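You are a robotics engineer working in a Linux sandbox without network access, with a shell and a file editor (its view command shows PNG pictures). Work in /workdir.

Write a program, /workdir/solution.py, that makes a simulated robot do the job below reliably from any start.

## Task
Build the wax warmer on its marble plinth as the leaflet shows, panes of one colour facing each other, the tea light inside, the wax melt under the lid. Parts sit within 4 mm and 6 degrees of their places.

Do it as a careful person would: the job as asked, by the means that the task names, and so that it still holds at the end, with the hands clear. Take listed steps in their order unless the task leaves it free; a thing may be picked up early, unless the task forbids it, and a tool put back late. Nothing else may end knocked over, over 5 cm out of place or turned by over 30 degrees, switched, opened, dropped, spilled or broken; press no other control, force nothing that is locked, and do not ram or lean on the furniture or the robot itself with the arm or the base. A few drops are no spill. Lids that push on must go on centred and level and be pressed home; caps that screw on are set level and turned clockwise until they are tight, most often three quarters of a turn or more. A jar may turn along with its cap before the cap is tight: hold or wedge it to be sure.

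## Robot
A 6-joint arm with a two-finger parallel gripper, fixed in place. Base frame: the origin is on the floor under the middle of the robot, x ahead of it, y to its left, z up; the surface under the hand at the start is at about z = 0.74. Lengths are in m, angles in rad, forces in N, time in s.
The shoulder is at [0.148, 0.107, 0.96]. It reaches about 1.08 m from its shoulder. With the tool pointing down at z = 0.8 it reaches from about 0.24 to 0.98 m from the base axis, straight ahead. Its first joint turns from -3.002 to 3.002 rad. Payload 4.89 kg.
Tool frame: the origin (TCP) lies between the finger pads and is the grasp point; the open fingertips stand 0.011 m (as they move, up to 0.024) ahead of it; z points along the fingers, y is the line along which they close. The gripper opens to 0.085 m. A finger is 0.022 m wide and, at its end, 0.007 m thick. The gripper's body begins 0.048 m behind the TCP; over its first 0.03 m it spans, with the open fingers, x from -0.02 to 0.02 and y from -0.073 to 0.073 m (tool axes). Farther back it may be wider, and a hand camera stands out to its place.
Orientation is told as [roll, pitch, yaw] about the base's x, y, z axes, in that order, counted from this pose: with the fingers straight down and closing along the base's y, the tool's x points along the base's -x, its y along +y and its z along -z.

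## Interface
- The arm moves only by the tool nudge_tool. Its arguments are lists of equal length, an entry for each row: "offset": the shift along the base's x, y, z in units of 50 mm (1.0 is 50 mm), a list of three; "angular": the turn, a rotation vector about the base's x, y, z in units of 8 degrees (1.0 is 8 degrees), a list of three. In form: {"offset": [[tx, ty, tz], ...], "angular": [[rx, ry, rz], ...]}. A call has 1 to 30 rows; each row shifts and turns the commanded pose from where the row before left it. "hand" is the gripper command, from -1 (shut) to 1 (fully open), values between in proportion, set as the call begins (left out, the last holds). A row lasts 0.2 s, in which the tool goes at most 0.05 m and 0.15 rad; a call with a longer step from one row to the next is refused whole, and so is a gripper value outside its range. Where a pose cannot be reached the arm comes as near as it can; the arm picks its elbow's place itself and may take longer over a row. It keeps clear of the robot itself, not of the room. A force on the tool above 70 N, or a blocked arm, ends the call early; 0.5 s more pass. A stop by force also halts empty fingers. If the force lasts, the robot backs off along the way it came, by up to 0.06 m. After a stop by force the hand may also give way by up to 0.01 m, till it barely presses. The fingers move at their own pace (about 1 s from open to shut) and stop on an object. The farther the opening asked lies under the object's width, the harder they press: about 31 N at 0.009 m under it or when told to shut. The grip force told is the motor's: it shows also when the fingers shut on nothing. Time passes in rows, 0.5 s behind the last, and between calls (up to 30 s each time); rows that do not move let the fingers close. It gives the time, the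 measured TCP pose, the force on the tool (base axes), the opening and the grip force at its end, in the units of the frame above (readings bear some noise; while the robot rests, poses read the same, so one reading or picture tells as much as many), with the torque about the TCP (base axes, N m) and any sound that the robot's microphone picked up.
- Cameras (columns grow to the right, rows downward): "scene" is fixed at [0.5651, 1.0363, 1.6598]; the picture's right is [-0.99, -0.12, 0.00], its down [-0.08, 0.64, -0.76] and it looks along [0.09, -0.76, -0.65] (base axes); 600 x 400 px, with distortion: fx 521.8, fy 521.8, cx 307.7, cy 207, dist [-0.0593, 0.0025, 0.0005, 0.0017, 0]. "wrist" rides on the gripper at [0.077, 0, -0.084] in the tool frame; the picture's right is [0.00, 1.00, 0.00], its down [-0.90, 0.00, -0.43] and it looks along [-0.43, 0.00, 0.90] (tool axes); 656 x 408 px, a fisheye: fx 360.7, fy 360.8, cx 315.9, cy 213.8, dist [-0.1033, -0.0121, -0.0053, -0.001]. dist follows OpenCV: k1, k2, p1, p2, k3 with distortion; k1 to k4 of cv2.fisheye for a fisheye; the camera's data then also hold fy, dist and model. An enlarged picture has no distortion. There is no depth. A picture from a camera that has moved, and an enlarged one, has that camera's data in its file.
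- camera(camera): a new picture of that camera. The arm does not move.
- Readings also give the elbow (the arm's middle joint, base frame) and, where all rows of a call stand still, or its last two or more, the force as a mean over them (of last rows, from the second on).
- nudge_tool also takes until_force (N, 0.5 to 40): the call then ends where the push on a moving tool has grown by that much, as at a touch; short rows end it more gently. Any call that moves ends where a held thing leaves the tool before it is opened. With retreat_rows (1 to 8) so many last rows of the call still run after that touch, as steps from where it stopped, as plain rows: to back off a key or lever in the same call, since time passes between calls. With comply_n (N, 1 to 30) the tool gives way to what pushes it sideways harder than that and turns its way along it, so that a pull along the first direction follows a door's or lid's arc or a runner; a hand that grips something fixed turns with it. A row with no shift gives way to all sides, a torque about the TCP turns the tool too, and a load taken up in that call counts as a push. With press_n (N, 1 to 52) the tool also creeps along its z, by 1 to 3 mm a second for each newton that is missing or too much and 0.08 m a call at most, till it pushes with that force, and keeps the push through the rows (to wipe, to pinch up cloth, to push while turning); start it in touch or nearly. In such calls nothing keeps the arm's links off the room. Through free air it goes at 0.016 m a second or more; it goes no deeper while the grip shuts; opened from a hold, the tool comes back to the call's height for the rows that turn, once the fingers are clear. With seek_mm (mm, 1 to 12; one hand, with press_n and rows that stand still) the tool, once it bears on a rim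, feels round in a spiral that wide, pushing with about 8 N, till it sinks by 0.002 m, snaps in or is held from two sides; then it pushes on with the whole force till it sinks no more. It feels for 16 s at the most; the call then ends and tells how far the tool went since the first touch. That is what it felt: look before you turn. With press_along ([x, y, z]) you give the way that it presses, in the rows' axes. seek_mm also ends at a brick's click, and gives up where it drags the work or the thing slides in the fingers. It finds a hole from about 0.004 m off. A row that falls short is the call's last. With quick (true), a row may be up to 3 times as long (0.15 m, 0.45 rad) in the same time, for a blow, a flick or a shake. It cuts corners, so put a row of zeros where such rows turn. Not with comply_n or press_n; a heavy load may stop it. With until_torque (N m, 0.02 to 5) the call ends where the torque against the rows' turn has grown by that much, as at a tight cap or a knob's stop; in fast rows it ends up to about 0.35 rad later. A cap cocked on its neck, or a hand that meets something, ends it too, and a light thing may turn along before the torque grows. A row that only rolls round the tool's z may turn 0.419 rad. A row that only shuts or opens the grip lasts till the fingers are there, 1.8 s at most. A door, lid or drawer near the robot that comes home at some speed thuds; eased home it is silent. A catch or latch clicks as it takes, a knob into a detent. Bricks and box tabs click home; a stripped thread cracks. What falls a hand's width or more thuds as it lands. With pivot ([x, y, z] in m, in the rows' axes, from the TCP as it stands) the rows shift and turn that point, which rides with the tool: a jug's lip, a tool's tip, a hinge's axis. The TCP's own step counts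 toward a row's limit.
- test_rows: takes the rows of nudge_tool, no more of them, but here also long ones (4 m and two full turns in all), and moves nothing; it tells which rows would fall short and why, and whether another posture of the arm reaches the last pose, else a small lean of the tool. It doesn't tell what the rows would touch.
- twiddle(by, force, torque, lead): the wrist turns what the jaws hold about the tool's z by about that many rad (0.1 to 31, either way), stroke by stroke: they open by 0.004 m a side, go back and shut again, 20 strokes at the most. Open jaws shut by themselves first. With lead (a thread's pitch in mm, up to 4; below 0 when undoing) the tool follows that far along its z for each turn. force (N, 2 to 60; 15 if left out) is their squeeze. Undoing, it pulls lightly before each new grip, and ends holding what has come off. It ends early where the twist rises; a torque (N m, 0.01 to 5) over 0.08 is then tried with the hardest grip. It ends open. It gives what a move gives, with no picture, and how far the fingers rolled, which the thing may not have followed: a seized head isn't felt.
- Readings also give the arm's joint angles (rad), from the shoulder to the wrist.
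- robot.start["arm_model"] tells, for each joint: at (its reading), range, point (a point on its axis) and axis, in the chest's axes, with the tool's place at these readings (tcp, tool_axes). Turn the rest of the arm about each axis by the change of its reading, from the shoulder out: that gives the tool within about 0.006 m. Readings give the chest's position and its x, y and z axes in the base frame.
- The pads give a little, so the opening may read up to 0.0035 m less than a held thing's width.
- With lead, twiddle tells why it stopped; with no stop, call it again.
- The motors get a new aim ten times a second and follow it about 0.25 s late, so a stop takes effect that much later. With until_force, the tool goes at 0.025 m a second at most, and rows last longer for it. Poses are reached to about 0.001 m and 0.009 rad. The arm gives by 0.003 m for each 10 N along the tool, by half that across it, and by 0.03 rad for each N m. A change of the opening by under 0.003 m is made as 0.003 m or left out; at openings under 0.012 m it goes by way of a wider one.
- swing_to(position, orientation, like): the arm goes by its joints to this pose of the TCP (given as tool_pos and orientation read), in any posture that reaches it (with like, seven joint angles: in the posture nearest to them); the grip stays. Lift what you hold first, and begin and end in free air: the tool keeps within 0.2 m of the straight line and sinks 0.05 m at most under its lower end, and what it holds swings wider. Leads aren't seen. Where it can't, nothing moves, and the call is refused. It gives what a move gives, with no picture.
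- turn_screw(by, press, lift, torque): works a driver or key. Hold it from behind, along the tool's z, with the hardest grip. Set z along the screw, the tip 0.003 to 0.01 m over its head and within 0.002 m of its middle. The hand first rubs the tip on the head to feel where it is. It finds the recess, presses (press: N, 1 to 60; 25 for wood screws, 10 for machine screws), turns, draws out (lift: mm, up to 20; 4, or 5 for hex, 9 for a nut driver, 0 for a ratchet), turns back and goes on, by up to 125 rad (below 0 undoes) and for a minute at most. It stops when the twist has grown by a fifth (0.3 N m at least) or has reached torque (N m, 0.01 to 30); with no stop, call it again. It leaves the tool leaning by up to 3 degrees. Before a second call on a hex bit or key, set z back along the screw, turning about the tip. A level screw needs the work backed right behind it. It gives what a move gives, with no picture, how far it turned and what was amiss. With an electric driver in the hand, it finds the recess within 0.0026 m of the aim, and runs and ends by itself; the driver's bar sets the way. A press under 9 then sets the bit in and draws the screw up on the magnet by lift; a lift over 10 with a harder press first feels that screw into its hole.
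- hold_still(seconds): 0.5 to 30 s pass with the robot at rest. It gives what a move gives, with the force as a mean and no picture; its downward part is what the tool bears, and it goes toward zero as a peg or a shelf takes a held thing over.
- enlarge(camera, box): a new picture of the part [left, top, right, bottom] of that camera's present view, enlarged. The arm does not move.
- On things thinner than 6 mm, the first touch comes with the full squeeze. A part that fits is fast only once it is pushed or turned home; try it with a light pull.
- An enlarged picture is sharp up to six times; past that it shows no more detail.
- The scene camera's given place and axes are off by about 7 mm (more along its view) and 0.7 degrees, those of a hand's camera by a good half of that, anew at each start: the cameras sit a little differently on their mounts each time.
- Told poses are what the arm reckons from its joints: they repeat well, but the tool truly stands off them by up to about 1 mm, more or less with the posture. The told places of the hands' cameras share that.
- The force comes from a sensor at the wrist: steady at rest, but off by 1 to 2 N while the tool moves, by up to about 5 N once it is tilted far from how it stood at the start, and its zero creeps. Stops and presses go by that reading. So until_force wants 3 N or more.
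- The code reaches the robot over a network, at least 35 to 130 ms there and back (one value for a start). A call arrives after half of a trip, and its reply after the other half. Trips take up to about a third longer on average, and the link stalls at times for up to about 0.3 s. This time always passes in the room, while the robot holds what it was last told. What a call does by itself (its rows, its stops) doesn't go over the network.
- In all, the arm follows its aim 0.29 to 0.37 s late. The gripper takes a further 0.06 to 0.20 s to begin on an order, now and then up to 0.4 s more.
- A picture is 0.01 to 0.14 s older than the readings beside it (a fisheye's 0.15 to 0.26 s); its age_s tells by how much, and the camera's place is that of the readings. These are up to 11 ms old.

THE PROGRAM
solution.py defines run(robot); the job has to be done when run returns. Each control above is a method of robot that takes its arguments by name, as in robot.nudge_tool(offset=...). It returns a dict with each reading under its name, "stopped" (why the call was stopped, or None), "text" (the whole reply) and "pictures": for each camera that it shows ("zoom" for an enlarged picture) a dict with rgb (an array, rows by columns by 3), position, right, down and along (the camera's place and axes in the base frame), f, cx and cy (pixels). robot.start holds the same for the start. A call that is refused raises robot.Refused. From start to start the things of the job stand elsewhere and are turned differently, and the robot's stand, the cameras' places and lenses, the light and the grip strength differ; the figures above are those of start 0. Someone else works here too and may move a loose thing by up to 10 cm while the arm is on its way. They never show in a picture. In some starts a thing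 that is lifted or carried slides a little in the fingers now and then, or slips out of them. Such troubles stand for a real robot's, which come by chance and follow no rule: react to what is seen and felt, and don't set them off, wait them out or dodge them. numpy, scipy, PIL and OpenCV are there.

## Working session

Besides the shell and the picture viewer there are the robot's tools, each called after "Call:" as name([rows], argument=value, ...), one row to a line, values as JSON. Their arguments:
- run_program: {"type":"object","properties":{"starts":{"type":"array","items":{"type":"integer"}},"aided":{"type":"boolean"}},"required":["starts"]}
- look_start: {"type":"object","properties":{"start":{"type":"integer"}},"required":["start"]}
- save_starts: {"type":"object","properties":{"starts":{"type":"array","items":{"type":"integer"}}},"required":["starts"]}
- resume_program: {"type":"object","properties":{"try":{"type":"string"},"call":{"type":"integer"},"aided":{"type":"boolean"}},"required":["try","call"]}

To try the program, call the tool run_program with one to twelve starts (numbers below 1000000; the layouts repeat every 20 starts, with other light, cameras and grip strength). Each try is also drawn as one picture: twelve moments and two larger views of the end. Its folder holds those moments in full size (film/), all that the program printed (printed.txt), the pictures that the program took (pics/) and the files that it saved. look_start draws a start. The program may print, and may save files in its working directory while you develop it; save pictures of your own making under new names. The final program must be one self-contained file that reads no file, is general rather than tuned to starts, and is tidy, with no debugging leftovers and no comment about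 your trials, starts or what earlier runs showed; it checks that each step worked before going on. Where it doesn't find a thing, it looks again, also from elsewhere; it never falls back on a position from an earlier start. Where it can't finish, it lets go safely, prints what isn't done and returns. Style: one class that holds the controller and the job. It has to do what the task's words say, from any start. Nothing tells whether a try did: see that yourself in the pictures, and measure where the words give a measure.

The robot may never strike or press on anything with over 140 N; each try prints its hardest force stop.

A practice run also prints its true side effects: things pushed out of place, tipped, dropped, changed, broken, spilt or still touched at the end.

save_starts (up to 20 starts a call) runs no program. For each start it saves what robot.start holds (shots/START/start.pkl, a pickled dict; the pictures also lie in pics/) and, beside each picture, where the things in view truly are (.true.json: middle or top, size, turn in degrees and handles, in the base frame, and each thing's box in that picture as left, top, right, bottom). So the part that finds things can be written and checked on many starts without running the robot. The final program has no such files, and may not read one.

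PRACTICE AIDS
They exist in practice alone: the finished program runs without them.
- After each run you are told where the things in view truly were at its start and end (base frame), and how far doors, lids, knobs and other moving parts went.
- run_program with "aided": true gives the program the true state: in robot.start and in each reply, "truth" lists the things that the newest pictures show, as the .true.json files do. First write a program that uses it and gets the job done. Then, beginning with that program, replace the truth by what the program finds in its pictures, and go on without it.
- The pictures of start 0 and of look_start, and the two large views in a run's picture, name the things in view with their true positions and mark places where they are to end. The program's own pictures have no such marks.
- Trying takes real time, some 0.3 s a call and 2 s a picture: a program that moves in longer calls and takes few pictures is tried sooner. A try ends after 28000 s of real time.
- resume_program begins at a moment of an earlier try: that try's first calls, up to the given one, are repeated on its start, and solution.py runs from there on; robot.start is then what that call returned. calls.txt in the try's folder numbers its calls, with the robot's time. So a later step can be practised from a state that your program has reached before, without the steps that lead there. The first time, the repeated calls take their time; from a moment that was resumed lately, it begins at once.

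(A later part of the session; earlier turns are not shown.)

```bash
cd /workdir && ls && ls runs | tail -20 && cat build.sh && wc -l src/* && cat src/a_head.py
```

```text
build.sh
cal3.npy
data.py
dbg.py
m.png
m1.py
m2.py
mont.py
old
pics
probe_base.py
probe_survey.py
runs
shots
solution.py
src
start0
t1.py
t10.py
t11.py
t12.py
t13.py
t2.py
t3.py
t4.py
t5.py
t6.py
t7.py
t8.py
t9.py
vis.py
013_start46
013_start48
013_start49
013_start50
013_start51
013_start7
014_start20
014_start21
014_start23
014_start24
014_start25
014_start29
015_start20
015_start21
015_start23
015_start24
015_start25
015_start29
015_start30
015_start33
#!/bin/bash
cd /workdir; cat src/a_head.py src/b_vision.py src/c_job.py > vis.py
if [ "$1" = final ]; then cp vis.py solution.py; else cat vis.py src/z_dev.py $1 > solution.py; fi
python -c "import solution"
  437 src/a_head.py
  359 src/b_vision.py
  638 src/c_job.py
   15 src/p1.py
   46 src/p2.py
   45 src/p3.py
   59 src/z_dev.py
 1599 total
"""Builds the wax warmer on its plinth, in the order of the leaflet.

Every part is found by fitting its known edges to pictures of the hand camera,
which is calibrated on the plinth first. A part is measured again in the fingers
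before it is lowered into its place by feel, and is looked at afterwards.

Poses are 4 x 4 matrices. A part's frame lies in the middle of its foot, z up.
"""
import itertools
import math
from types import SimpleNamespace as Record

import cv2
import numpy as np
from scipy.ndimage import gaussian_filter, map_coordinates
from scipy.optimize import least_squares
from scipy.spatial.transform import Rotation

MM = 1e-3
DEG = math.pi / 180
QUARTER = math.pi / 2
TABLE = 0.74


# ---------------------------------------------------------------- geometry

def shift(x=0.0, y=0.0, z=0.0):
    pose = np.eye(4)
    pose[:3, 3] = x, y, z
    return pose


def turn(x=0.0, y=0.0, z=0.0):
    """The turn by a rotation vector."""
    pose = np.eye(4)
    pose[:3, :3] = Rotation.from_rotvec([x, y, z]).as_matrix()
    return pose


def level(x, y, z, yaw=0.0):
    return shift(x, y, z) @ turn(z=yaw)


def twist(six):
    return shift(*six[:3]) @ turn(*six[3:6])


def inverse(pose):
    return np.linalg.inv(pose)


def moved(pose, points):
    return np.asarray(points) @ pose[:3, :3].T + pose[:3, 3]


def yaw_of(pose):
    return math.atan2(pose[1, 0], pose[0, 0])


def tilt_of(pose):
    return math.acos(min(1.0, max(-1.0, pose[2, 2])))


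def wrap(angle, period=2 * math.pi):
    return (angle + period / 2) % period - period / 2


def apart(a, b):
    """Level distance between two poses."""
    return float(np.linalg.norm(a[:2, 3] - b[:2, 3]))


def box(pose, low, high):
    """A box from corner to corner in the frame of pose, as its middle and half sizes."""
    low, high = np.asarray(low, float), np.asarray(high, float)
    return pose @ shift(*(low + high) / 2), np.abs(high - low) / 2


def box_points(boxes, spacing):
    """Points that cover the faces of the boxes."""
    points = []
    for pose, half in boxes:
        axes = [np.linspace(-h, h, max(2, int(math.ceil(2 * h / spacing)) + 1)) for h in half]
        grid = np.stack(np.meshgrid(*axes), -1).reshape(-1, 3)
        points.append(moved(pose, grid[(np.abs(grid) > half - 1e-9).any(1)]))
    return np.concatenate(points)


def distance_to(boxes, points):
    """Distance from each point to the nearest box; below zero inside one."""
    nearest = np.full(len(points), 1.0)
    for pose, half in boxes:
        over = np.abs((points - pose[:3, 3]) @ pose[:3, :3]) - half
        outside = np.linalg.norm(np.maximum(over, 0), axis=1)
        nearest = np.minimum(nearest, outside + np.minimum(over.max(1), 0))
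    return nearest


def hidden_by(boxes, eye, points):
    """Which points have one of the boxes between them and the eye."""
    hidden = np.zeros(len(points), bool)
    for pose, half in boxes:
        start = (eye - pose[:3, 3]) @ pose[:3, :3]
        way = (points - eye) @ pose[:3, :3] + 1e-12
        a, b = (-half - start) / way, (half - start) / way
        enter, leave = np.minimum(a, b).max(1), np.maximum(a, b).min(1)
        hidden |= (enter < leave) & (leave > 0) & (enter < 0.992)
    return hidden


# ------------------------------------------------------------ edge models
# An edge model has a row for each point on an edge: the point, the edge's
# direction, the normals of the two faces that meet there, and whether the edge
# also shows as a crease when both faces are seen. Sizes are given in mm, and a
# face by its normal's angle from z: 0 a top, 90 an outer and -90 an inner wall.

def edge_rows(points, directions, normal_a, normal_b, crease):
    columns = np.broadcast_arrays(np.asarray(points) * MM, directions, normal_a, normal_b)
    return np.column_stack(columns + (np.full(len(points), float(crease)),))


def face(outward, angle):
    return np.asarray(outward) * math.sin(angle * DEG) + np.array([0, 0, math.cos(angle * DEG)])


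def line(a, b, normal_a, normal_b, spacing=2.0, crease=True):
    a, b = np.asarray(a, float), np.asarray(b, float)
    length = np.linalg.norm(b - a)
    count = max(1, round(length / spacing))
    along = (np.arange(count)[:, None] + 0.5) / count
    return edge_rows(a + along * (b - a), (b - a) / length, normal_a, normal_b, crease)


def ring(radius, z, faces, spacing=2.0, crease=True):
    angles = np.linspace(0, 2 * math.pi, round(2 * math.pi * radius / spacing), endpoint=False)
    outward = np.column_stack([np.cos(angles), np.sin(angles), 0 * angles])
    return edge_rows(radius * outward + [0, 0, z], np.cross([0, 0, 1], outward),
                     face(outward, faces[0]), face(outward, faces[1]), crease)


def placed(pose, edges):
    turned = edges[:, 3:12].reshape(-1, 3) @ pose[:3, :3].T
    return np.column_stack([moved(pose, edges[:, :3]), turned.reshape(-1, 9), edges[:, 12]])


def around(edges, times=4):
    return np.vstack([placed(turn(z=2 * math.pi * k / times), edges) for k in range(times)])


def side(x, span, z, faces, spacing=2.0, crease=True):
    """A level edge that faces +x and runs over the span in y."""
    return line((x, span[0], z), (x, span[1], z), face([1, 0, 0], faces[0]),
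                face([1, 0, 0], faces[1]), spacing, crease)


def rectangle(half_x, half_y, z, faces, spacing=2.0):
    return np.vstack([
        around(side(half_x, (1.5 - half_y, half_y - 1.5), z, faces, spacing), 2),
        placed(turn(z=QUARTER), around(side(half_y, (1.5 - half_x, half_x - 1.5), z, faces, spacing), 2))])


def slab(half_x, half_y, height):
    return np.vstack([rectangle(half_x - 0.2, half_y - 0.2, height - 0.2, (0, 90), 3.0),
                      rectangle(half_x - 0.2, half_y - 0.2, 0.2, (90, 180), 3.0)])


def post_edges():
    """The edges of a post, which has chamfers and a groove on each side."""
    parts = [side(5, (-1.6, 1.6), 124, (0, 90), 0.5)]
    for s in (-1, 1):
        span = (2.6 * s, 6.6 * s)
        parts += [side(9, span, 122, (45, 90), 0.6, crease=False),
                  side(7.1, span, 124, (0, 45), 1.2),
                  line((5.3, 2.1 * s, 124), (7, 2.1 * s, 124), (0, 0, 1), (0, -s, 0), 0.45),
                  line((7.2, 2.1 * s, 123.9), (8.8, 2.1 * s, 122.2), (0.7, 0, 0.7), (0, -s, 0), 0.6),
                  line((9, 2.1 * s, 4), (9, 2.1 * s, 121), (1, 0, 0), (0, -s, 0), 4.0),
                  line((9, 7.1 * s, 4), (9, 7.1 * s, 121), (1, 0, 0), (0.7, 0.7 * s, 0), 4.0, crease=False),
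                  side(9, span, 2, (90, 135), 0.4, crease=False),
                  side(7.1, span, 0, (135, 180), 0.4, crease=False)]
    return around(np.vstack(parts))


def pane_edges():
    """The edges of a pane, which stands in its x-z plane and has its corners cut off."""
    outline = [(-37, 0), (37, 0), (40, 3), (40, 85), (37, 88), (-37, 88), (-40, 85), (-40, 3)]
    normals = [np.array([math.sin(k * 45 * DEG), 0, -math.cos(k * 45 * DEG)]) for k in range(8)]
    parts = []
    for k, (x, z) in enumerate(outline):
        next_x, next_z = outline[(k + 1) % 8]
        parts.append(line((x, -1, z), (x, 1, z), normals[k - 1], normals[k], 0.2, crease=False))
        if k % 2 == 0:
            parts += [line((x, 1.5 * s, z), (next_x, 1.5 * s, next_z), normals[k], (0, s, 0), 3.0, crease=False)
                      for s in (-1, 1)]
    return np.vstack(parts)


def leaflet_edges():
    """The outline of the leaning sheet, from the middle of its foot; it faces -x."""
    corners = [(0, -210, 0.5), (0, 210, 0.5), (134, 210, 265), (134, -210, 265)]
    normal = face([-1, 0, 0], LEAFLET_SLOPE / DEG)
    return np.vstack([line(corners[k - 1], corners[k], normal, -normal, 8.0) for k in range(4)])


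def leaflet_foot():
    """The sheet's foot. Rows that run across it beyond its ends count against longer edges."""
    foot = side(0, (-330, 330), 0, (0, 90), 4.0)
    foot[np.abs(foot[:, 1]) > 0.21, 3:6] = 1, 0, 0
    return foot


# --------------------------------------------------------------- the parts

LEAFLET_SLOPE = 63.2 * DEG
QUADRANTS = ((1, 1), (1, -1), (-1, 1), (-1, -1))
CORNERS = [(46 * MM * x, 46 * MM * y) for x, y in QUADRANTS]
BLOCK_HOLES = [shift(24 * MM * x, 24 * MM * y, 8 * MM) for x, y in QUADRANTS]
STAND_SLOTS = [shift(0, y * MM, 8 * MM) for y in (-60, -20, 20, 60)]
POST_TOP = post_edges()[post_edges()[:, 2] > 0.1]

# Colours are log(R / G) and log(G / B) against the grey of the table: a middle and its leeway.
COLOURS = {
    "pale": ((0.03, 0.04), (0.1, 0.12)), "cream": ((0.06, 0.12), (0.08, 0.1)),
    "purple": ((0.33, -0.48), (0.22, 0.3)), "brass": ((0.33, 1.3), (0.22, 0.75)),
    "walnut": ((0.32, 0.25), (0.17, 0.17)), "oak": ((0.24, 0.35), (0.15, 0.17)),
    "orange": ((0.46, 1.0), (0.22, 0.55)), "green": ((-0.27, 0.55), (0.27, 0.35)),
}


def kind_of_thing(size, sides, edges, colours, patch, coarse=None, boxes=None, reversible=False):
    """Size in mm; how many of its sides look alike (0: round); its edges, and coarse ones to seek it
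    by; its colours and the patch that shows them; the boxes it fills; whether either end may be up."""
    size = np.array(size) * MM
    spins = [turn(z=2 * math.pi * k / (sides or 24)) for k in range(sides or 24)]
    flips = [shift(z=size[2]) @ turn(x=math.pi) @ spin for spin in spins if reversible]
    return Record(size=size, sides=sides, edges=np.vstack(edges), colours=colours.split(), patch=patch[:, :3],
                  coarse=np.vstack(edges) if coarse is None else coarse, spins=spins, likenesses=spins + flips,
                  boxes=boxes or [box(np.eye(4), size * [-0.5, -0.5, 0], size * [0.5, 0.5, 1])])


def spots(radius, z):
    return ring(radius, z, (0, 0), radius / 3)


def holes(half, z):
    return np.vstack([placed(shift(*corner), rectangle(half, half, z, (0, -90), 1.5)) for corner in CORNERS])


KINDS = {
    "plinth": kind_of_thing(
        (128, 128, 28), 4, [slab(64, 64, 28), holes(9.5, 27.8), ring(23.7, 27.8, (0, -90), 3.0)],
        "pale", spots(33, 28)),
    "leaflet": kind_of_thing(
        (193, 420, 265), 1, [leaflet_edges()], "pale", side(-15, (-200, 200), 0, (0, 0), 10),
        coarse=leaflet_foot(),
        boxes=[box(turn(y=-LEAFLET_SLOPE), (0, -0.21, -0.06), (0.297, 0.21, 0)),
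               box(np.eye(4), (0.06, -0.21, 0), (0.195, 0.21, 0.12))]),
    "post block": kind_of_thing(
        (100, 100, 30), 4, [slab(50, 50, 30)], "oak", rectangle(44, 44, 30, (0, 0), 12)),
    "pane stand": kind_of_thing(
        (100, 160, 26), 2, [slab(50, 80, 26)], "oak", rectangle(46, 75, 26, (0, 0), 12)),
    "candle cup": kind_of_thing(
        (46, 46, 23), 0, [ring(22.4, 23, (0, 90)), ring(20.1, 23, (0, -90)), ring(22.6, 0.3, (90, 180))],
        "brass", spots(12, 20)),
    "tea light": kind_of_thing(
        (38, 38, 15), 0, [ring(19.1, 15, (0, 90), 1.5), ring(18.1, 14.8, (0, -90), 3.0),
                          ring(19, 0.2, (90, 180), 1.5)],
        "cream", spots(11, 15)),
    "post": kind_of_thing(
        (18, 18, 124), 4, [post_edges()], "walnut", spots(3, 124),
        coarse=rectangle(8.3, 8.3, 124, (0, 90), 2.0), reversible=True),
    "pane": kind_of_thing(
        (80, 3, 88), 2, [pane_edges()], "orange green", line((-32, 0, 82), (32, 0, 82), 0, 0, 3),
        coarse=line((-38, 0, 88), (38, 0, 88), (0, 0, 1), (0, 1, 0), 5.0), reversible=True),
    "top frame": kind_of_thing(
        (128, 128, 14), 4, [slab(64, 64, 14), holes(10.1, 13.8), ring(23.9, 13.8, (0, -90))],
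        "walnut", spots(36, 14), reversible=True),
    "melting dish": kind_of_thing(
        (58, 58, 26), 0, [ring(29, 25, (30, 90)), ring(25.7, 26, (0, -90)), ring(28.6, 8, (90, 180))],
        "pale", spots(14, 16)),
    "wax melt": kind_of_thing(
        (38, 38, 19), 0, [ring(18.3, 18.4, (0, 90), 1.5, crease=False), ring(18.3, 0.5, (90, 180), 1.5)],
        "purple", spots(11, 19), reversible=True),
    "lid": kind_of_thing(
        (58, 58, 38), 0, [ring(29, 8.5, (20, 90)), ring(28.8, 6.5, (90, 180)), ring(25.4, 10, (20, 90)),
                          ring(7.6, 37, (30, 90), crease=False)],
        "brass", spots(21, 18)),
}


def new_thing(kind, host=None, place=np.eye(4)):
    """A thing that stands at a place in its host, or by itself; it is not found yet."""
    return Record(name=kind, sort=kind, kind=KINDS[kind], colours=KINDS[kind].colours, host=host,
                  pose=place if host is None else host.pose @ place, found=False, fitted=False,
                  misses=0, views=[], failed_grips=[])


def body(thing, pose=None):
    """The boxes that a thing fills."""
    return [((thing.pose if pose is None else pose) @ middle, half) for middle, half in thing.kind.boxes]


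def middle_of(thing, pose=None):
    return (thing.pose if pose is None else pose) @ shift(z=thing.kind.size[2] / 2)


def lies_at(thing, pose, goal, distance, angle):
    """Whether the pose is the goal, within a distance and an angle, or looks the same."""
    off = inverse(middle_of(thing, goal)) @ middle_of(thing, pose)
    angles = [Rotation.from_matrix((off @ like)[:3, :3]).magnitude() if thing.kind.sides else tilt_of(off @ like)
              for like in thing.kind.likenesses]
    return np.linalg.norm(off[:3, 3]) < distance and min(angles) < angle


def laid_flat(thing, pose):
    """The pose with a face flat on the table, if it is nearly so."""
    axis = max(np.vstack([pose[:3, :3].T, -pose[:3, :3].T]), key=lambda axis: axis[2])
    middle = middle_of(thing, pose)[:3, 3]
    flat = shift(*middle) @ turn(*np.cross(axis, [0, 0, 1])) @ shift(*-middle) @ pose
    gap = box_points(body(thing, flat), 1)[:, 2].min() - TABLE
    return shift(z=-gap) @ flat if axis[2] > math.cos(3 * DEG) and abs(gap) < 2 * MM else pose


def seat_of(step):
    """The pose that a step gives its part."""
    return step.place if step.host is None else step.host.pose @ step.place


# ------------------------------------------------------------ arm and hand
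# The hand's frame lies in the TCP. With the fingers straight down, z is up, y is
# the line along which they close, and the camera sits on the -x side.

SHOULDER = np.array([0.06, 0.0, 0.96])
UPPER_ARM, FOREARM = 0.425, 0.392
PAD = 11 * MM


def tip_length(opening):
    """How far the fingertips stand ahead of the TCP; they swing on links."""
    link, shut = 0.05715, -5.5 * DEG
    sine = math.sin(shut) + opening / 2 / link
    return 0.0243 - link * (math.cos(shut) - math.sqrt(1 - sine * sine))


def finger_boxes(hand, opening):
    tip, half = -tip_length(opening), opening / 2
    return [each for s in (-1, 1) for each in (
        box(hand, (-PAD, s * half, tip), (PAD, s * (half + 0.0075), tip + 0.039)),
        box(hand, (-0.0135, s * (half + 0.007), tip + 0.017), (0.0135, s * (half + 0.018), tip + 0.05)),
        box(hand, (-0.02, s * (half + 0.002), tip + 0.04), (0.02, s * (half + 0.031), 0.05)))]


def hand_points(opening):
    """Points on the fingers, the gripper's body, the camera and the wrist."""
    origin = np.eye(4)
    bulk = [box(origin, (-0.02, -0.073, 0.048), (0.02, 0.073, 0.078)),
            box(origin, (-0.04, -0.065, 0.078), (0.04, 0.065, 0.12)),
            box(origin, (-0.104, -0.025, 0.068), (-0.04, 0.025, 0.125)),
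            box(origin, (-0.045, -0.045, 0.12), (0.045, 0.045, 0.3))]
    return np.vstack([box_points(finger_boxes(origin, opening), 9 * MM), box_points(bulk, 20 * MM)])


def arm_at(hand):
    """The reach that the arm has to spare at this pose, and points under its wrist and forearm."""
    wrist = moved(hand, [0, 0, 0.242]) - SHOULDER
    heading = math.atan2(wrist[1], wrist[0]) - math.asin(0.134 / max(math.hypot(*wrist[:2]), 0.135))
    ahead, aside = turn(z=heading)[:3, :2].T
    link = np.cross(aside, hand[:3, 2])
    joint = wrist - 0.1 * link / np.linalg.norm(link)
    out, up = joint @ ahead, joint[2]
    span = math.hypot(out, up)
    bend = math.acos(np.clip((UPPER_ARM ** 2 + span ** 2 - FOREARM ** 2) / (2 * UPPER_ARM * span), -1, 1))
    elbow = UPPER_ARM * face(ahead, (math.atan2(out, up) - bend) / DEG)
    inner = joint - 0.127 * aside
    line_of_arm = np.vstack([np.linspace(joint, inner - 0.04 * aside, 6), np.linspace(inner, elbow, 12)])
    skin = 0.05 * np.array([[0, 0, -1.1], ahead, -ahead, aside, -aside])
    roll = wrap(math.atan2(link @ hand[:3, 1], link @ hand[:3, 0]) + yaw_of(hand)) - yaw_of(hand)
    spare = min(UPPER_ARM + FOREARM - span, span - 0.17, out - 0.08, 0.1 * (165 * DEG - abs(roll)))
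    return spare, (SHOULDER + line_of_arm[:, None] + skin).reshape(-1, 3)


def new_grip(width, lean, x, y, z, edgewise=False):
    """A grip, given in mm and degrees: the hand leans about its closing line, with the middle of its
    fingertips at x, y, z of the part. It closes along the part's y or, edgewise, along its x."""
    tips = turn(z=QUARTER * edgewise) @ shift(x * MM, y * MM, z * MM)
    return Record(width=width * MM, edgewise=edgewise, tips=tips[:3, 3],
                  pose=tips @ turn(y=lean * DEG) @ shift(z=tip_length(width * MM)))


def top_grips(width, height, y=0, reach=11):
    """Grips from above, with the fingertips at a height over the part's foot; a leaning tip's lower
    corner goes past the part's middle by reach."""
    return [new_grip(width, lean, np.sign(lean) * (reach - 11) * math.cos(lean * DEG), y,
                     height + PAD / MM * abs(math.sin(lean * DEG))) for lean in (0, -8, 8, -16, 16, -24, 24, -32, 32)]


def slant_grips(width, reach, z, edgewise=False):
    """Grips for a part that has fallen over; the tips go past its middle by no more than reach."""
    return [new_grip(width, s * lean, s * (PAD / MM * math.cos(lean * DEG) - reach), 0, z, edgewise)
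            for lean in (16, 28, 36, 44, 52, 60, 68) for s in (-1, 1)]


# For each part the grips to build it in with, and those that only serve to stand it up again.
GRIPS = {
    "candle cup": (top_grips(45.6, 9, reach=6), slant_grips(45.6, 11, 12)),
    "tea light": (top_grips(38.1, 6, reach=6), slant_grips(38.1, 10, 12)),
    "post": (top_grips(18, 100), slant_grips(18, 7, 95) + slant_grips(18, 7, 65)),
    "pane": (top_grips(3, 63), slant_grips(3, -12, 58) + [grip for reach in (9, 1) for z in (52, 70)
                                                          for grip in slant_grips(80, reach, z, True)]),
    "top frame": (top_grips(43, 2, -42.5, reach=6), []),
    "melting dish": (top_grips(58, 11, reach=6), slant_grips(58, 11, 14)),
    "wax melt": (top_grips(37.2, 9.5, reach=6), slant_grips(37.2, 11, 12)),
    "lid": (top_grips(15.6, 26, reach=6), slant_grips(15.6, 8, 32)),
}


def between(start, goal, stride, swing):
    """Even steps from start to goal, the short way through yaw 0."""
    angles = [Rotation.from_matrix(pose[:3, :3]).as_euler("xyz") for pose in (start, goal)]
    count = math.ceil(max(np.linalg.norm(goal[:3, 3] - start[:3, 3]) / stride,
                          np.abs(angles[1] - angles[0]).sum() / swing, 0.5))
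    steps = np.tile(np.eye(4), (count, 1, 1))
    steps[:, :3, :3] = Rotation.from_euler("xyz", np.linspace(*angles, count + 1)[1:]).as_matrix()
    steps[:, :3, 3] = np.linspace(start[:3, 3], goal[:3, 3], count + 1)[1:]
    return list(steps)


def within_reach(hand, pull=0.0):
    """The pose drawn toward the robot by pull, and on till the arm reaches it."""
    inward = SHOULDER[:2] - hand[:2, 3]
    inward /= np.linalg.norm(inward)
    for extra in np.arange(0, 0.3, 0.005):
        drawn = shift(*(pull + extra) * inward) @ hand
        if arm_at(drawn)[0] > 4 * MM:
            return drawn
    return hand
```

```bash
cd /workdir && sed -n 1,420p src/c_job.py
```

```text
# ----------------------------------------------------------------- the job

SURVEY_PLACES = ((0.38, 0.3), (0.66, 0.3), (0.71, -0.07), (0.42, -0.07), (0.38, -0.44), (0.66, -0.44))
SURVEY_HEIGHT = 1.08
TABLE_AREA = (0.16, -0.78), (1.12, 0.62)
NUDGES = np.array([(0, 0), (0, 1), (0, -1), (1.5, 0), (-1.5, 0), (0, 2), (0, -2), (0, 3), (0, -3)]) * 0.9 * MM


class Builder:
    """Drives the arm and builds the warmer. Whatever goes wrong in a step raises RuntimeError."""

    def __init__(self, robot):
        self.robot = robot
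        self.held = self.grip = None
        self.in_hand = np.eye(4)
        self.read(robot.start)
        self.aim = self.hand
        self.correction = np.eye(4)
        self.grey = np.zeros(2)
        self.surveys = 0
        self.lens = make_view(robot.start["pictures"]["wrist"], self.correction)
        self.mount = inverse(self.hand) @ self.lens.told

        self.plinth, self.leaflet = new_thing("plinth"), new_thing("leaflet")
        self.block, self.stand = new_thing("post block"), new_thing("pane stand")
        self.posts = [new_thing("post", self.block, place) for place in BLOCK_HOLES]
        self.panes = [new_thing("pane", self.stand, place) for place in STAND_SLOTS]
        self.loose = [new_thing(name) for name in
                      ("top frame", "candle cup", "tea light", "wax melt", "melting dish", "lid")]
        self.things = [self.plinth, self.leaflet, self.block, self.stand] + self.loose + self.posts + self.panes
        self.table_places = []

    # ---- moving

    def read(self, reply):
        self.reply = reply
        self.opening = reply["opening"]
        self.hand = shift(*reply["tool_pos"])
        self.hand[:3, :3] = Rotation.from_euler("xyz", reply["orientation"]).as_matrix()
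        if self.held:
            self.held.pose = self.hand @ self.in_hand

    def send(self, steps, rest=0, **options):
        """Runs the hand through the steps, a row for each. Tells whether it was stopped on the way."""
        steps = list(steps) + [steps[-1] if steps else self.aim] * rest
        for first in range(0, len(steps), 30):
            poses = [self.aim] + steps[first:first + 30]
            pairs = list(zip(poses, poses[1:]))
            offsets = [(b[:3, 3] - a[:3, 3]) / 0.05 for a, b in pairs]
            turns = [Rotation.from_matrix(b[:3, :3] @ a[:3, :3].T).as_rotvec() / (8 * DEG) for a, b in pairs]
            self.read(self.robot.nudge_tool(offset=np.array(offsets).tolist(), angular=np.array(turns).tolist(),
                                            **options))
            self.aim = poses[-1]
            off = inverse(self.aim) @ self.hand
            if self.reply["stopped"] or np.linalg.norm(off[:3, 3]) > 3 * MM or tilt_of(off) > 1.5 * DEG:
                self.aim = self.hand
            self.check_hold()
            if self.reply["stopped"]:
                return True
        return False

    def check_hold(self):
        if self.held and self.opening < max(self.grip.width - 6 * MM, 1.2 * MM):
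            lost, self.held = self.held, None
            lost.found = False
            raise RuntimeError(f"the {lost.name} has left the fingers")

    def glide(self, *goals, stride=40 * MM, rest=0):
        """A free move through the goals, with a pause at each corner."""
        steps = []
        for start, goal in zip((self.aim,) + goals, goals):
            if not np.allclose(start, goal, atol=1e-5):
                steps += steps[-1:] + between(start, goal, stride, 0.13)
        if self.send(steps, rest):
            raise RuntimeError(f"the arm was {self.reply['stopped']}")

    def feel(self, goal, force, stride=2 * MM):
        """A slow move that ends at a touch. Tells whether it did."""
        return self.send(between(self.aim, goal, stride, 0.02), until_force=force)

    def set_opening(self, opening):
        self.send([], rest=4, hand=float(np.clip(2 * opening / 0.085 - 1, -1, 1)))

    def settle(self, goal, point=(0, 0, 0), within=0.35 * MM):
        """Brings the hand to the goal so exactly that a point of it is right. The arm ignores the
        smallest steps, so it comes in by a short hop and twist."""
        for _ in range(3):
            self.glide(shift(z=5 * MM) @ goal @ turn(z=1.5 * DEG), goal, stride=15 * MM, rest=1)
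            miss = moved(goal, point) - moved(self.hand, point)
            if np.linalg.norm(miss[:2]) < within and tilt_of(inverse(goal) @ self.hand) < 0.3 * DEG:
                break
            self.aim = self.hand
        if np.linalg.norm(miss) > 3 * MM:
            raise RuntimeError("the arm does not reach the place")
        self.aim = goal

    def rise(self, height):
        self.glide(within_reach(shift(z=max(0, height - self.aim[2, 3])) @ self.aim))

    # ---- keeping clear

    def known(self, *ignored):
        return [thing for thing in self.things
                if thing.found and all(thing is not other for other in (self.held, *ignored))]

    def obstacles(self, *ignored):
        return [each for thing in self.known(*ignored) for each in body(thing)]

    @staticmethod
    def room_at(hand, points, boxes):
        """The reach to spare at a pose, and the gap between all that moves and the boxes."""
        spare, arm = arm_at(hand)
        near = [each for each in boxes if apart(each[0], hand) < 0.5]
        return spare, distance_to(near, np.vstack([moved(hand, points), arm])).min()

    def travel(self, goal):
        """Goes to the goal along the lowest clear way: up, across and down. It stays above the
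        height of the loose parts, which someone may have moved."""
        start = self.aim
        boxes = self.obstacles() + [box(shift(z=TABLE), (-0.2, -1, -0.05), (1.3, 1, 0.025))]
        points = hand_points(self.opening)
        if self.held:
            points = np.vstack([points, box_points(body(self.held, self.in_hand), 10 * MM)])
        ends = [(end[:3, 3], self.room_at(end, points, boxes)[1]) for end in (start, goal)]

        def shortfall(way, enough):
            worst = 0.0
            for a, b in zip(way, way[1:]):
                for pose in between(a, b, 20 * MM, 0.15):
                    wanted = min([25 * MM] + [gap + 0.3 * np.linalg.norm(pose[:3, 3] - end) for end, gap in ends])
                    spare, gap = self.room_at(pose, points, boxes)
                    worst = max(worst, wanted - gap - 2 * MM, -3 * spare)
                    if worst > enough:
                        return worst
            return worst

        ways = [[start, goal]]
        options = itertools.product(np.arange(0, 0.31, 0.025), (0, 0.06, 0.12, 0.2))
        for rise, pull in sorted(options, key=lambda option: option[0] + 0.8 * option[1]):
            first, last = (shift(z=max(start[2, 3], goal[2, 3]) + rise - end[2, 3]) @ end for end in (start, goal))
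            ways.append([start, within_reach(first), within_reach(first, pull), within_reach(last, pull),
                         within_reach(last), goal])
        best, least = None, 18 * MM
        for way in ways:
            lack = shortfall(way, least)
            if lack < least:
                best, least = way, lack
            if least <= 0:
                break
        if best is None:
            raise RuntimeError("there is no clear way for the arm")
        self.glide(*best[1:], rest=2)

    def awkwardness(self, poses, points, boxes):
        """A cost for working at these poses; infinite where the hand cannot be."""
        if abs(yaw_of(poses[0])) > 160 * DEG or tilt_of(poses[0]) > 70 * DEG:
            return math.inf
        if min(arm_at(pose)[0] for pose in poses) < 3 * MM:
            return math.inf
        spare, gap = np.min([self.room_at(pose, points, boxes) for pose in poses], axis=0)
        if min(gap, moved(poses[0], points)[:, 2].min() - TABLE) < 0.3 * MM:
            return math.inf
        return (4 * max(0, 1 - gap / (15 * MM)) ** 2 + max(0, 1 - spare / (25 * MM)) ** 2
                + tilt_of(poses[0]) / (16 * DEG) + 0.3 * (yaw_of(poses[0]) / QUARTER) ** 2)

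    # ---- seeing

    def picture(self, points=None):
        """A view of the hand camera, enlarged to the points if there are any."""
        fingers = finger_boxes(self.hand, self.opening)
        if points is None:
            fingers = [(middle, half + 4 * MM) for middle, half in fingers]
            shot = self.robot.camera(camera="wrist")["pictures"]["wrist"]
        else:
            self.lens.pose = self.hand @ self.mount @ self.correction
            pixels = np.clip(project(self.lens, points), (110, 0), self.lens.size - (110, 1))
            low, high = pixels.min(0), pixels.max(0)
            half = np.clip((high - low).max() / 2 + 8, 55, self.lens.size[1] / 2 - 1)
            middle = np.clip((low + high) / 2, half, self.lens.size - 1 - half)
            frame = [int(value) for value in np.concatenate([middle - half, middle + half])]
            shot = self.robot.enlarge(camera="wrist", box=frame)["pictures"]["zoom"]
        return make_view(shot, self.correction, fingers, body(self.held) if self.held else [])

    def close_up(self, *things):
        return self.picture(box_points([each for thing in things for each in body(thing)], 30 * MM))

    def survey(self):
        """Pictures of the whole table; each survey takes them from other places."""
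        dx, dy = ((0, 0), (-0.05, 0.1), (0.04, -0.1))[self.surveys % 3]
        self.surveys += 1
        self.rise(SURVEY_HEIGHT)
        views = []
        for x, y in SURVEY_PLACES if self.hand[1, 3] > -0.07 else SURVEY_PLACES[::-1]:
            self.glide(within_reach(level(x + dx, y + dy, SURVEY_HEIGHT)), stride=45 * MM, rest=2)
            views.append(self.picture())
        self.grey = np.median([table_grey(view) for view in views], axis=0)
        return views

    def look_around(self, point, size):
        """Enlarged pictures of the space round a point, from above and from three sides."""
        points = box_points([(shift(*point), np.full(3, size / 2))], size)
        boxes, views = self.obstacles(), []
        for back, yaw in ((0.07, -1.3), (0.1, 0), (-0.03, 0), (0.07, 1.3)):
            poses = [within_reach(level(*point[:2], max(point[2] + 0.17, 0.98), yaw) @ shift(-back), pull)
                     for pull in (0, 0.04, 0.08, 0.12)]
            clear = [pose for pose in poses if self.room_at(pose, hand_points(self.opening), boxes)[1] > 20 * MM]
            if clear:
                self.travel(clear[0])
                views.append(self.picture(points))
        return views

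    def contents(self, thing):
        """All that stands in the thing or on it."""
        inner = [other for other in self.things if other.host is thing]
        return inner + [each for other in inner for each in self.contents(other)]

    def relocate(self, thing, pose):
        change = pose @ inverse(thing.pose)
        for each in [thing] + self.contents(thing):
            each.pose, each.found = change @ each.pose, True

    def unblock(self, views, *things):
        """Lets everything but these things stand in the way of the views."""
        boxes = self.obstacles(*things)
        for view in views:
            view.blockers = view.fingers + boxes + ([] if any(thing is self.held for thing in things) else view.load)

    def measure(self, views, thing, spread, pivot=(0, 0, 0)):
        """Fits a thing to the views near where it is thought to be. Gives the fit if it is good."""
        self.unblock(views, thing)
        result = fit(views, thing.kind.edges, thing.pose, spread, pivot)
        return result if result.quality > 0.5 and result.points >= 25 else None

    def tint(self, views, thing, pose):
        """How much of the thing shows its colour."""
        shares = [colour_share(views, moved(pose, thing.kind.patch), colour, self.grey) for colour in thing.colours]
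        return max(0.5 if share is None else share for share in shares)

    def seek(self, plan, thing):
        """Looks for an upright thing and its contents on the plan of the table."""
        group = [(each, inverse(thing.pose) @ each.pose) for each in [thing] + self.contents(thing)]
        members = [each for each, _ in group]
        edges = np.vstack([placed(place, each.kind.coarse) for each, place in group])
        if thing is self.leaflet:
            plan = make_plan(plan.views, (self.plinth.pose[0, 3], TABLE_AREA[0][1]), TABLE_AREA[1])
            yaws = np.arange(-30, 31, 1.5) * DEG
        elif thing.kind.sides:
            yaws = yaw_of(thing.pose) + np.arange(-180 / thing.kind.sides, 180 / thing.kind.sides, 3) * DEG
        else:
            yaws = [0.0]
        self.unblock(plan.views, *members)
        best, best_merit = None, 0.15
        for score, pose in scan(plan, edges, yaws, 8):
            if distance_to(self.obstacles(*members), moved(pose, [[0, 0, 5 * MM]]))[0] < 8 * MM:
                continue
            if thing is self.leaflet:
                result = fit(plan.views, thing.kind.edges, pose, (10, 50, 0, 0, 0, 2), count=1, grain=3)
                score, pose = 1.5 * score * result.quality, result.pose
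            shares = [self.tint(plan.views, each, pose @ place) for each, place in group]
            merit = score * min(1, shares[0] / 0.6) * min(1, np.mean(shares[1:] or [1]) / 0.6)
            if merit > best_merit:
                best, best_merit = pose, merit
        if best is not None:
            self.relocate(thing, best)
        return best is not None

    def find(self, things, views=None, rounds=3):
        """Finds upright things on the table, looking from elsewhere while one is missing. Gives the
        last views."""
        for _ in range(rounds):
            seen, views = views or self.survey(), None
            for view in seen:
                view.pose = view.told @ self.correction
            plan = make_plan(seen, *TABLE_AREA)
            things = [thing for thing in things if not self.seek(plan, thing)]
            if not things:
                break
        return seen

    def search(self, step, views):
        """Looks for a part that has fallen and may lie anywhere, turned in any way."""
        part, pivot = step.part, (0, 0, step.part.kind.size[2] / 2)
        places = [step] + self.rests_for(part) if part.sort in ("post", "pane") else [step]

        def marks_of(pictures):
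            return [evidence(view, part.colours[0], self.grey, self.known(part)) for view in pictures]

        for point in blobs(views, marks_of(views), *TABLE_AREA, 7 * MM, 2) + [middle_of(part)[:3, 3]]:
            close = self.look_around(point, part.kind.size.max() + 30 * MM)
            marks = marks_of(close)
            starts = [seat_of(place) for place in places if apart(seat_of(place), shift(*point)) < 0.08]
            for near in blobs(close, marks, point[:2] - 0.09, point[:2] + 0.09, 4 * MM, 1):
                starts += tumbled_poses(close, marks, part.kind, near, self.obstacles(part), 10)
            self.unblock(close, part)
            spread = (5, 5, 5, 7, 7, {"post": 30}.get(part.sort, 7 if part.kind.sides else 0))
            fits = [fit(close, part.kind.edges, start, spread, pivot, count=1) for start in starts]
            fits = [each for each in fits if each.quality > 0.42 and each.points >= 60
                    and self.tint(close, part, each.pose) > 0.25]
            if fits:
                pose = max(fits, key=lambda each: each.quality).pose
                part.found, part.host, part.pose, part.views = True, None, laid_flat(part, pose), close
                for place in places:
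                    if lies_at(part, pose, seat_of(place), 5 * MM, 7 * DEG):
                        part.host, part.pose, part.views = place.host, seat_of(place), []
                return

    def look_for(self, step):
        """Finds a part that is not where it was thought to be."""
        part = step.part
        part.misses += 1
        part.views = []
        upright = part.misses == 1 and (part.host or part.sort not in ("post", "pane"))
        views = self.find([part.host or part] if upright else [], rounds=1)
        if not part.found:
            self.search(step, views)
        if not part.found:
            raise RuntimeError(f"the {part.name} is not to be seen")

    def calibrate_camera(self):
        """Looks at the plinth from several sides to learn how the camera sits on the hand."""
        views = []
        for forward, height, yaw in ((0, 0.98, 0), (0, 0.92, 1.5), (0.04, 0.92, 0.75), (-0.04, 0.92, 0),
                                     (0.04, 0.92, -0.75), (0, 0.92, -1.5)):
            pose = level(*self.plinth.pose[:2, 3], height, yaw) @ shift(forward)
            self.glide(within_reach(pose), rest=2)
            views.append(self.close_up(self.plinth))
        result = calibrate(views, self.plinth.kind.edges, self.plinth.pose)
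        if result is None or result.miss > 1.2:
            return False
        self.correction = result.correction
        self.relocate(self.plinth, result.pose)
        return True

    def get_bearings(self):
        """Finds everything on the table and tells the panes apart."""
        self.set_opening(0.085)
        for _ in range(4):
            views = self.find([self.plinth], rounds=1)
            if self.plinth.found and self.calibrate_camera():
                break
            self.plinth.found = False
        else:
            raise RuntimeError("the plinth is not to be seen")
        views = views + self.find([self.leaflet, self.block, self.stand] + self.loose, views)
        if not self.block.found or not self.stand.found:
            raise RuntimeError("the posts or the panes are not to be seen")
        self.table_places = [thing.pose for thing in self.loose if thing.found]
        self.unblock(views, *self.panes)

        def greenness(pane):
            green, orange = (colour_share(views, moved(pane.pose, pane.kind.patch), colour, self.grey) or 0
                             for colour in ("green", "orange"))
            return green - orange

        self.panes.sort(key=greenness)
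        for pane, colour in zip(self.panes, ("orange", "orange", "green", "green")):
            pane.colours, pane.name = [colour], f"{colour} pane"

    # ---- choosing

    def steps(self):
        """The leaflet's steps: the part, what it goes into, its place there, and how deep it goes in."""
        frame, cup, light, melt, dish, lid = self.loose
        plan = [(cup, self.plinth, shift(z=22 * MM), 6), (light, cup, shift(z=14.5 * MM), 8.5)]
        plan += [(post, self.plinth, shift(*corner, 8 * MM), 20) for post, corner in zip(self.posts, CORNERS)]
        plan += [(pane, self.plinth, turn(z=k * QUARTER) @ shift(0, 46 * MM, 28 * MM), 104)
                 for pane, k in zip(self.panes, (0, 2, 1, 3))]
        plan += [(frame, self.plinth, shift(z=116 * MM), 16), (dish, frame, shift(z=6 * MM), 8),
                 (melt, dish, shift(z=11.5 * MM), 14.5), (lid, dish, shift(z=19.5 * MM), 6.5)]
        return [Record(part=part, host=host, place=place, depth=depth * MM) for part, host, place, depth in plan]

    def rests_for(self, part):
        """Steps that stand a part in a free place of its rack or of the table."""
        rack, places = {"post": (self.block, BLOCK_HOLES), "pane": (self.stand, STAND_SLOTS)}.get(
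            part.sort, (None, self.table_places))
        depth = rack.kind.size[2] - places[0][2, 3] if rack else 0
        rests = [Record(part=part, host=rack, place=place, depth=depth) for place in places]
        boxes = self.obstacles(part, rack)
        return [rest for rest in rests
                if distance_to(boxes, box_points(body(part, seat_of(rest)), 10 * MM)).min() > 10 * MM]

    @staticmethod
    def gap_for(part, grip):
        """How far the fingers open to go round a part."""
        return min(grip.width + (14 if part.kind.sides else 18) * MM, 0.085)

    @staticmethod
    def hover_for(part, grip, hand):
        """The pose, back along the fingers, from which the camera looks at a part."""
        return hand @ shift(z=min(part.kind.size[2] - grip.tips[2], 25 * MM) + 25 * MM)

    def choose_spin(self, step, grip):
        """The best of the alike turns of a part in its seat, as (cost, spin)."""
        points = hand_points(min(grip.width + 9 * MM, 0.085))
        boxes = self.obstacles(step.part, step.host)
        options = []
        for spin in step.part.kind.spins:
            hand = seat_of(step) @ spin @ grip.pose
            options.append((self.awkwardness([hand, shift(z=step.depth + 8 * MM) @ hand], points, boxes), spin))
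        return min(options, key=lambda option: option[0])

    def choose_grip(self, part, grips, steps):
        """The grip and the step that suit each other and the way the part lies, or None. The part's
        pose becomes that of its likenesses to which the grip belongs."""
        boxes = self.obstacles(part)
        best, least = None, math.inf
        for grip in sorted(grips, key=lambda grip: tilt_of(grip.pose)):
            if tilt_of(grip.pose) / (16 * DEG) > least or any(grip is other for other in part.failed_grips):
                continue
            points = hand_points(self.gap_for(part, grip))
            takes = []
            for like in part.kind.likenesses:
                grasp = part.pose @ like @ grip.pose
                poses = [grasp, self.hover_for(part, grip, grasp), shift(z=25 * MM) @ grasp]
                takes.append((self.awkwardness(poses, points, boxes), like))
            taking, like = min(takes, key=lambda option: option[0])
            for step in steps if taking < least else []:
                cost = taking + self.choose_spin(step, grip)[0]
                if cost < least:
                    best, least = (like, grip, step), cost
```

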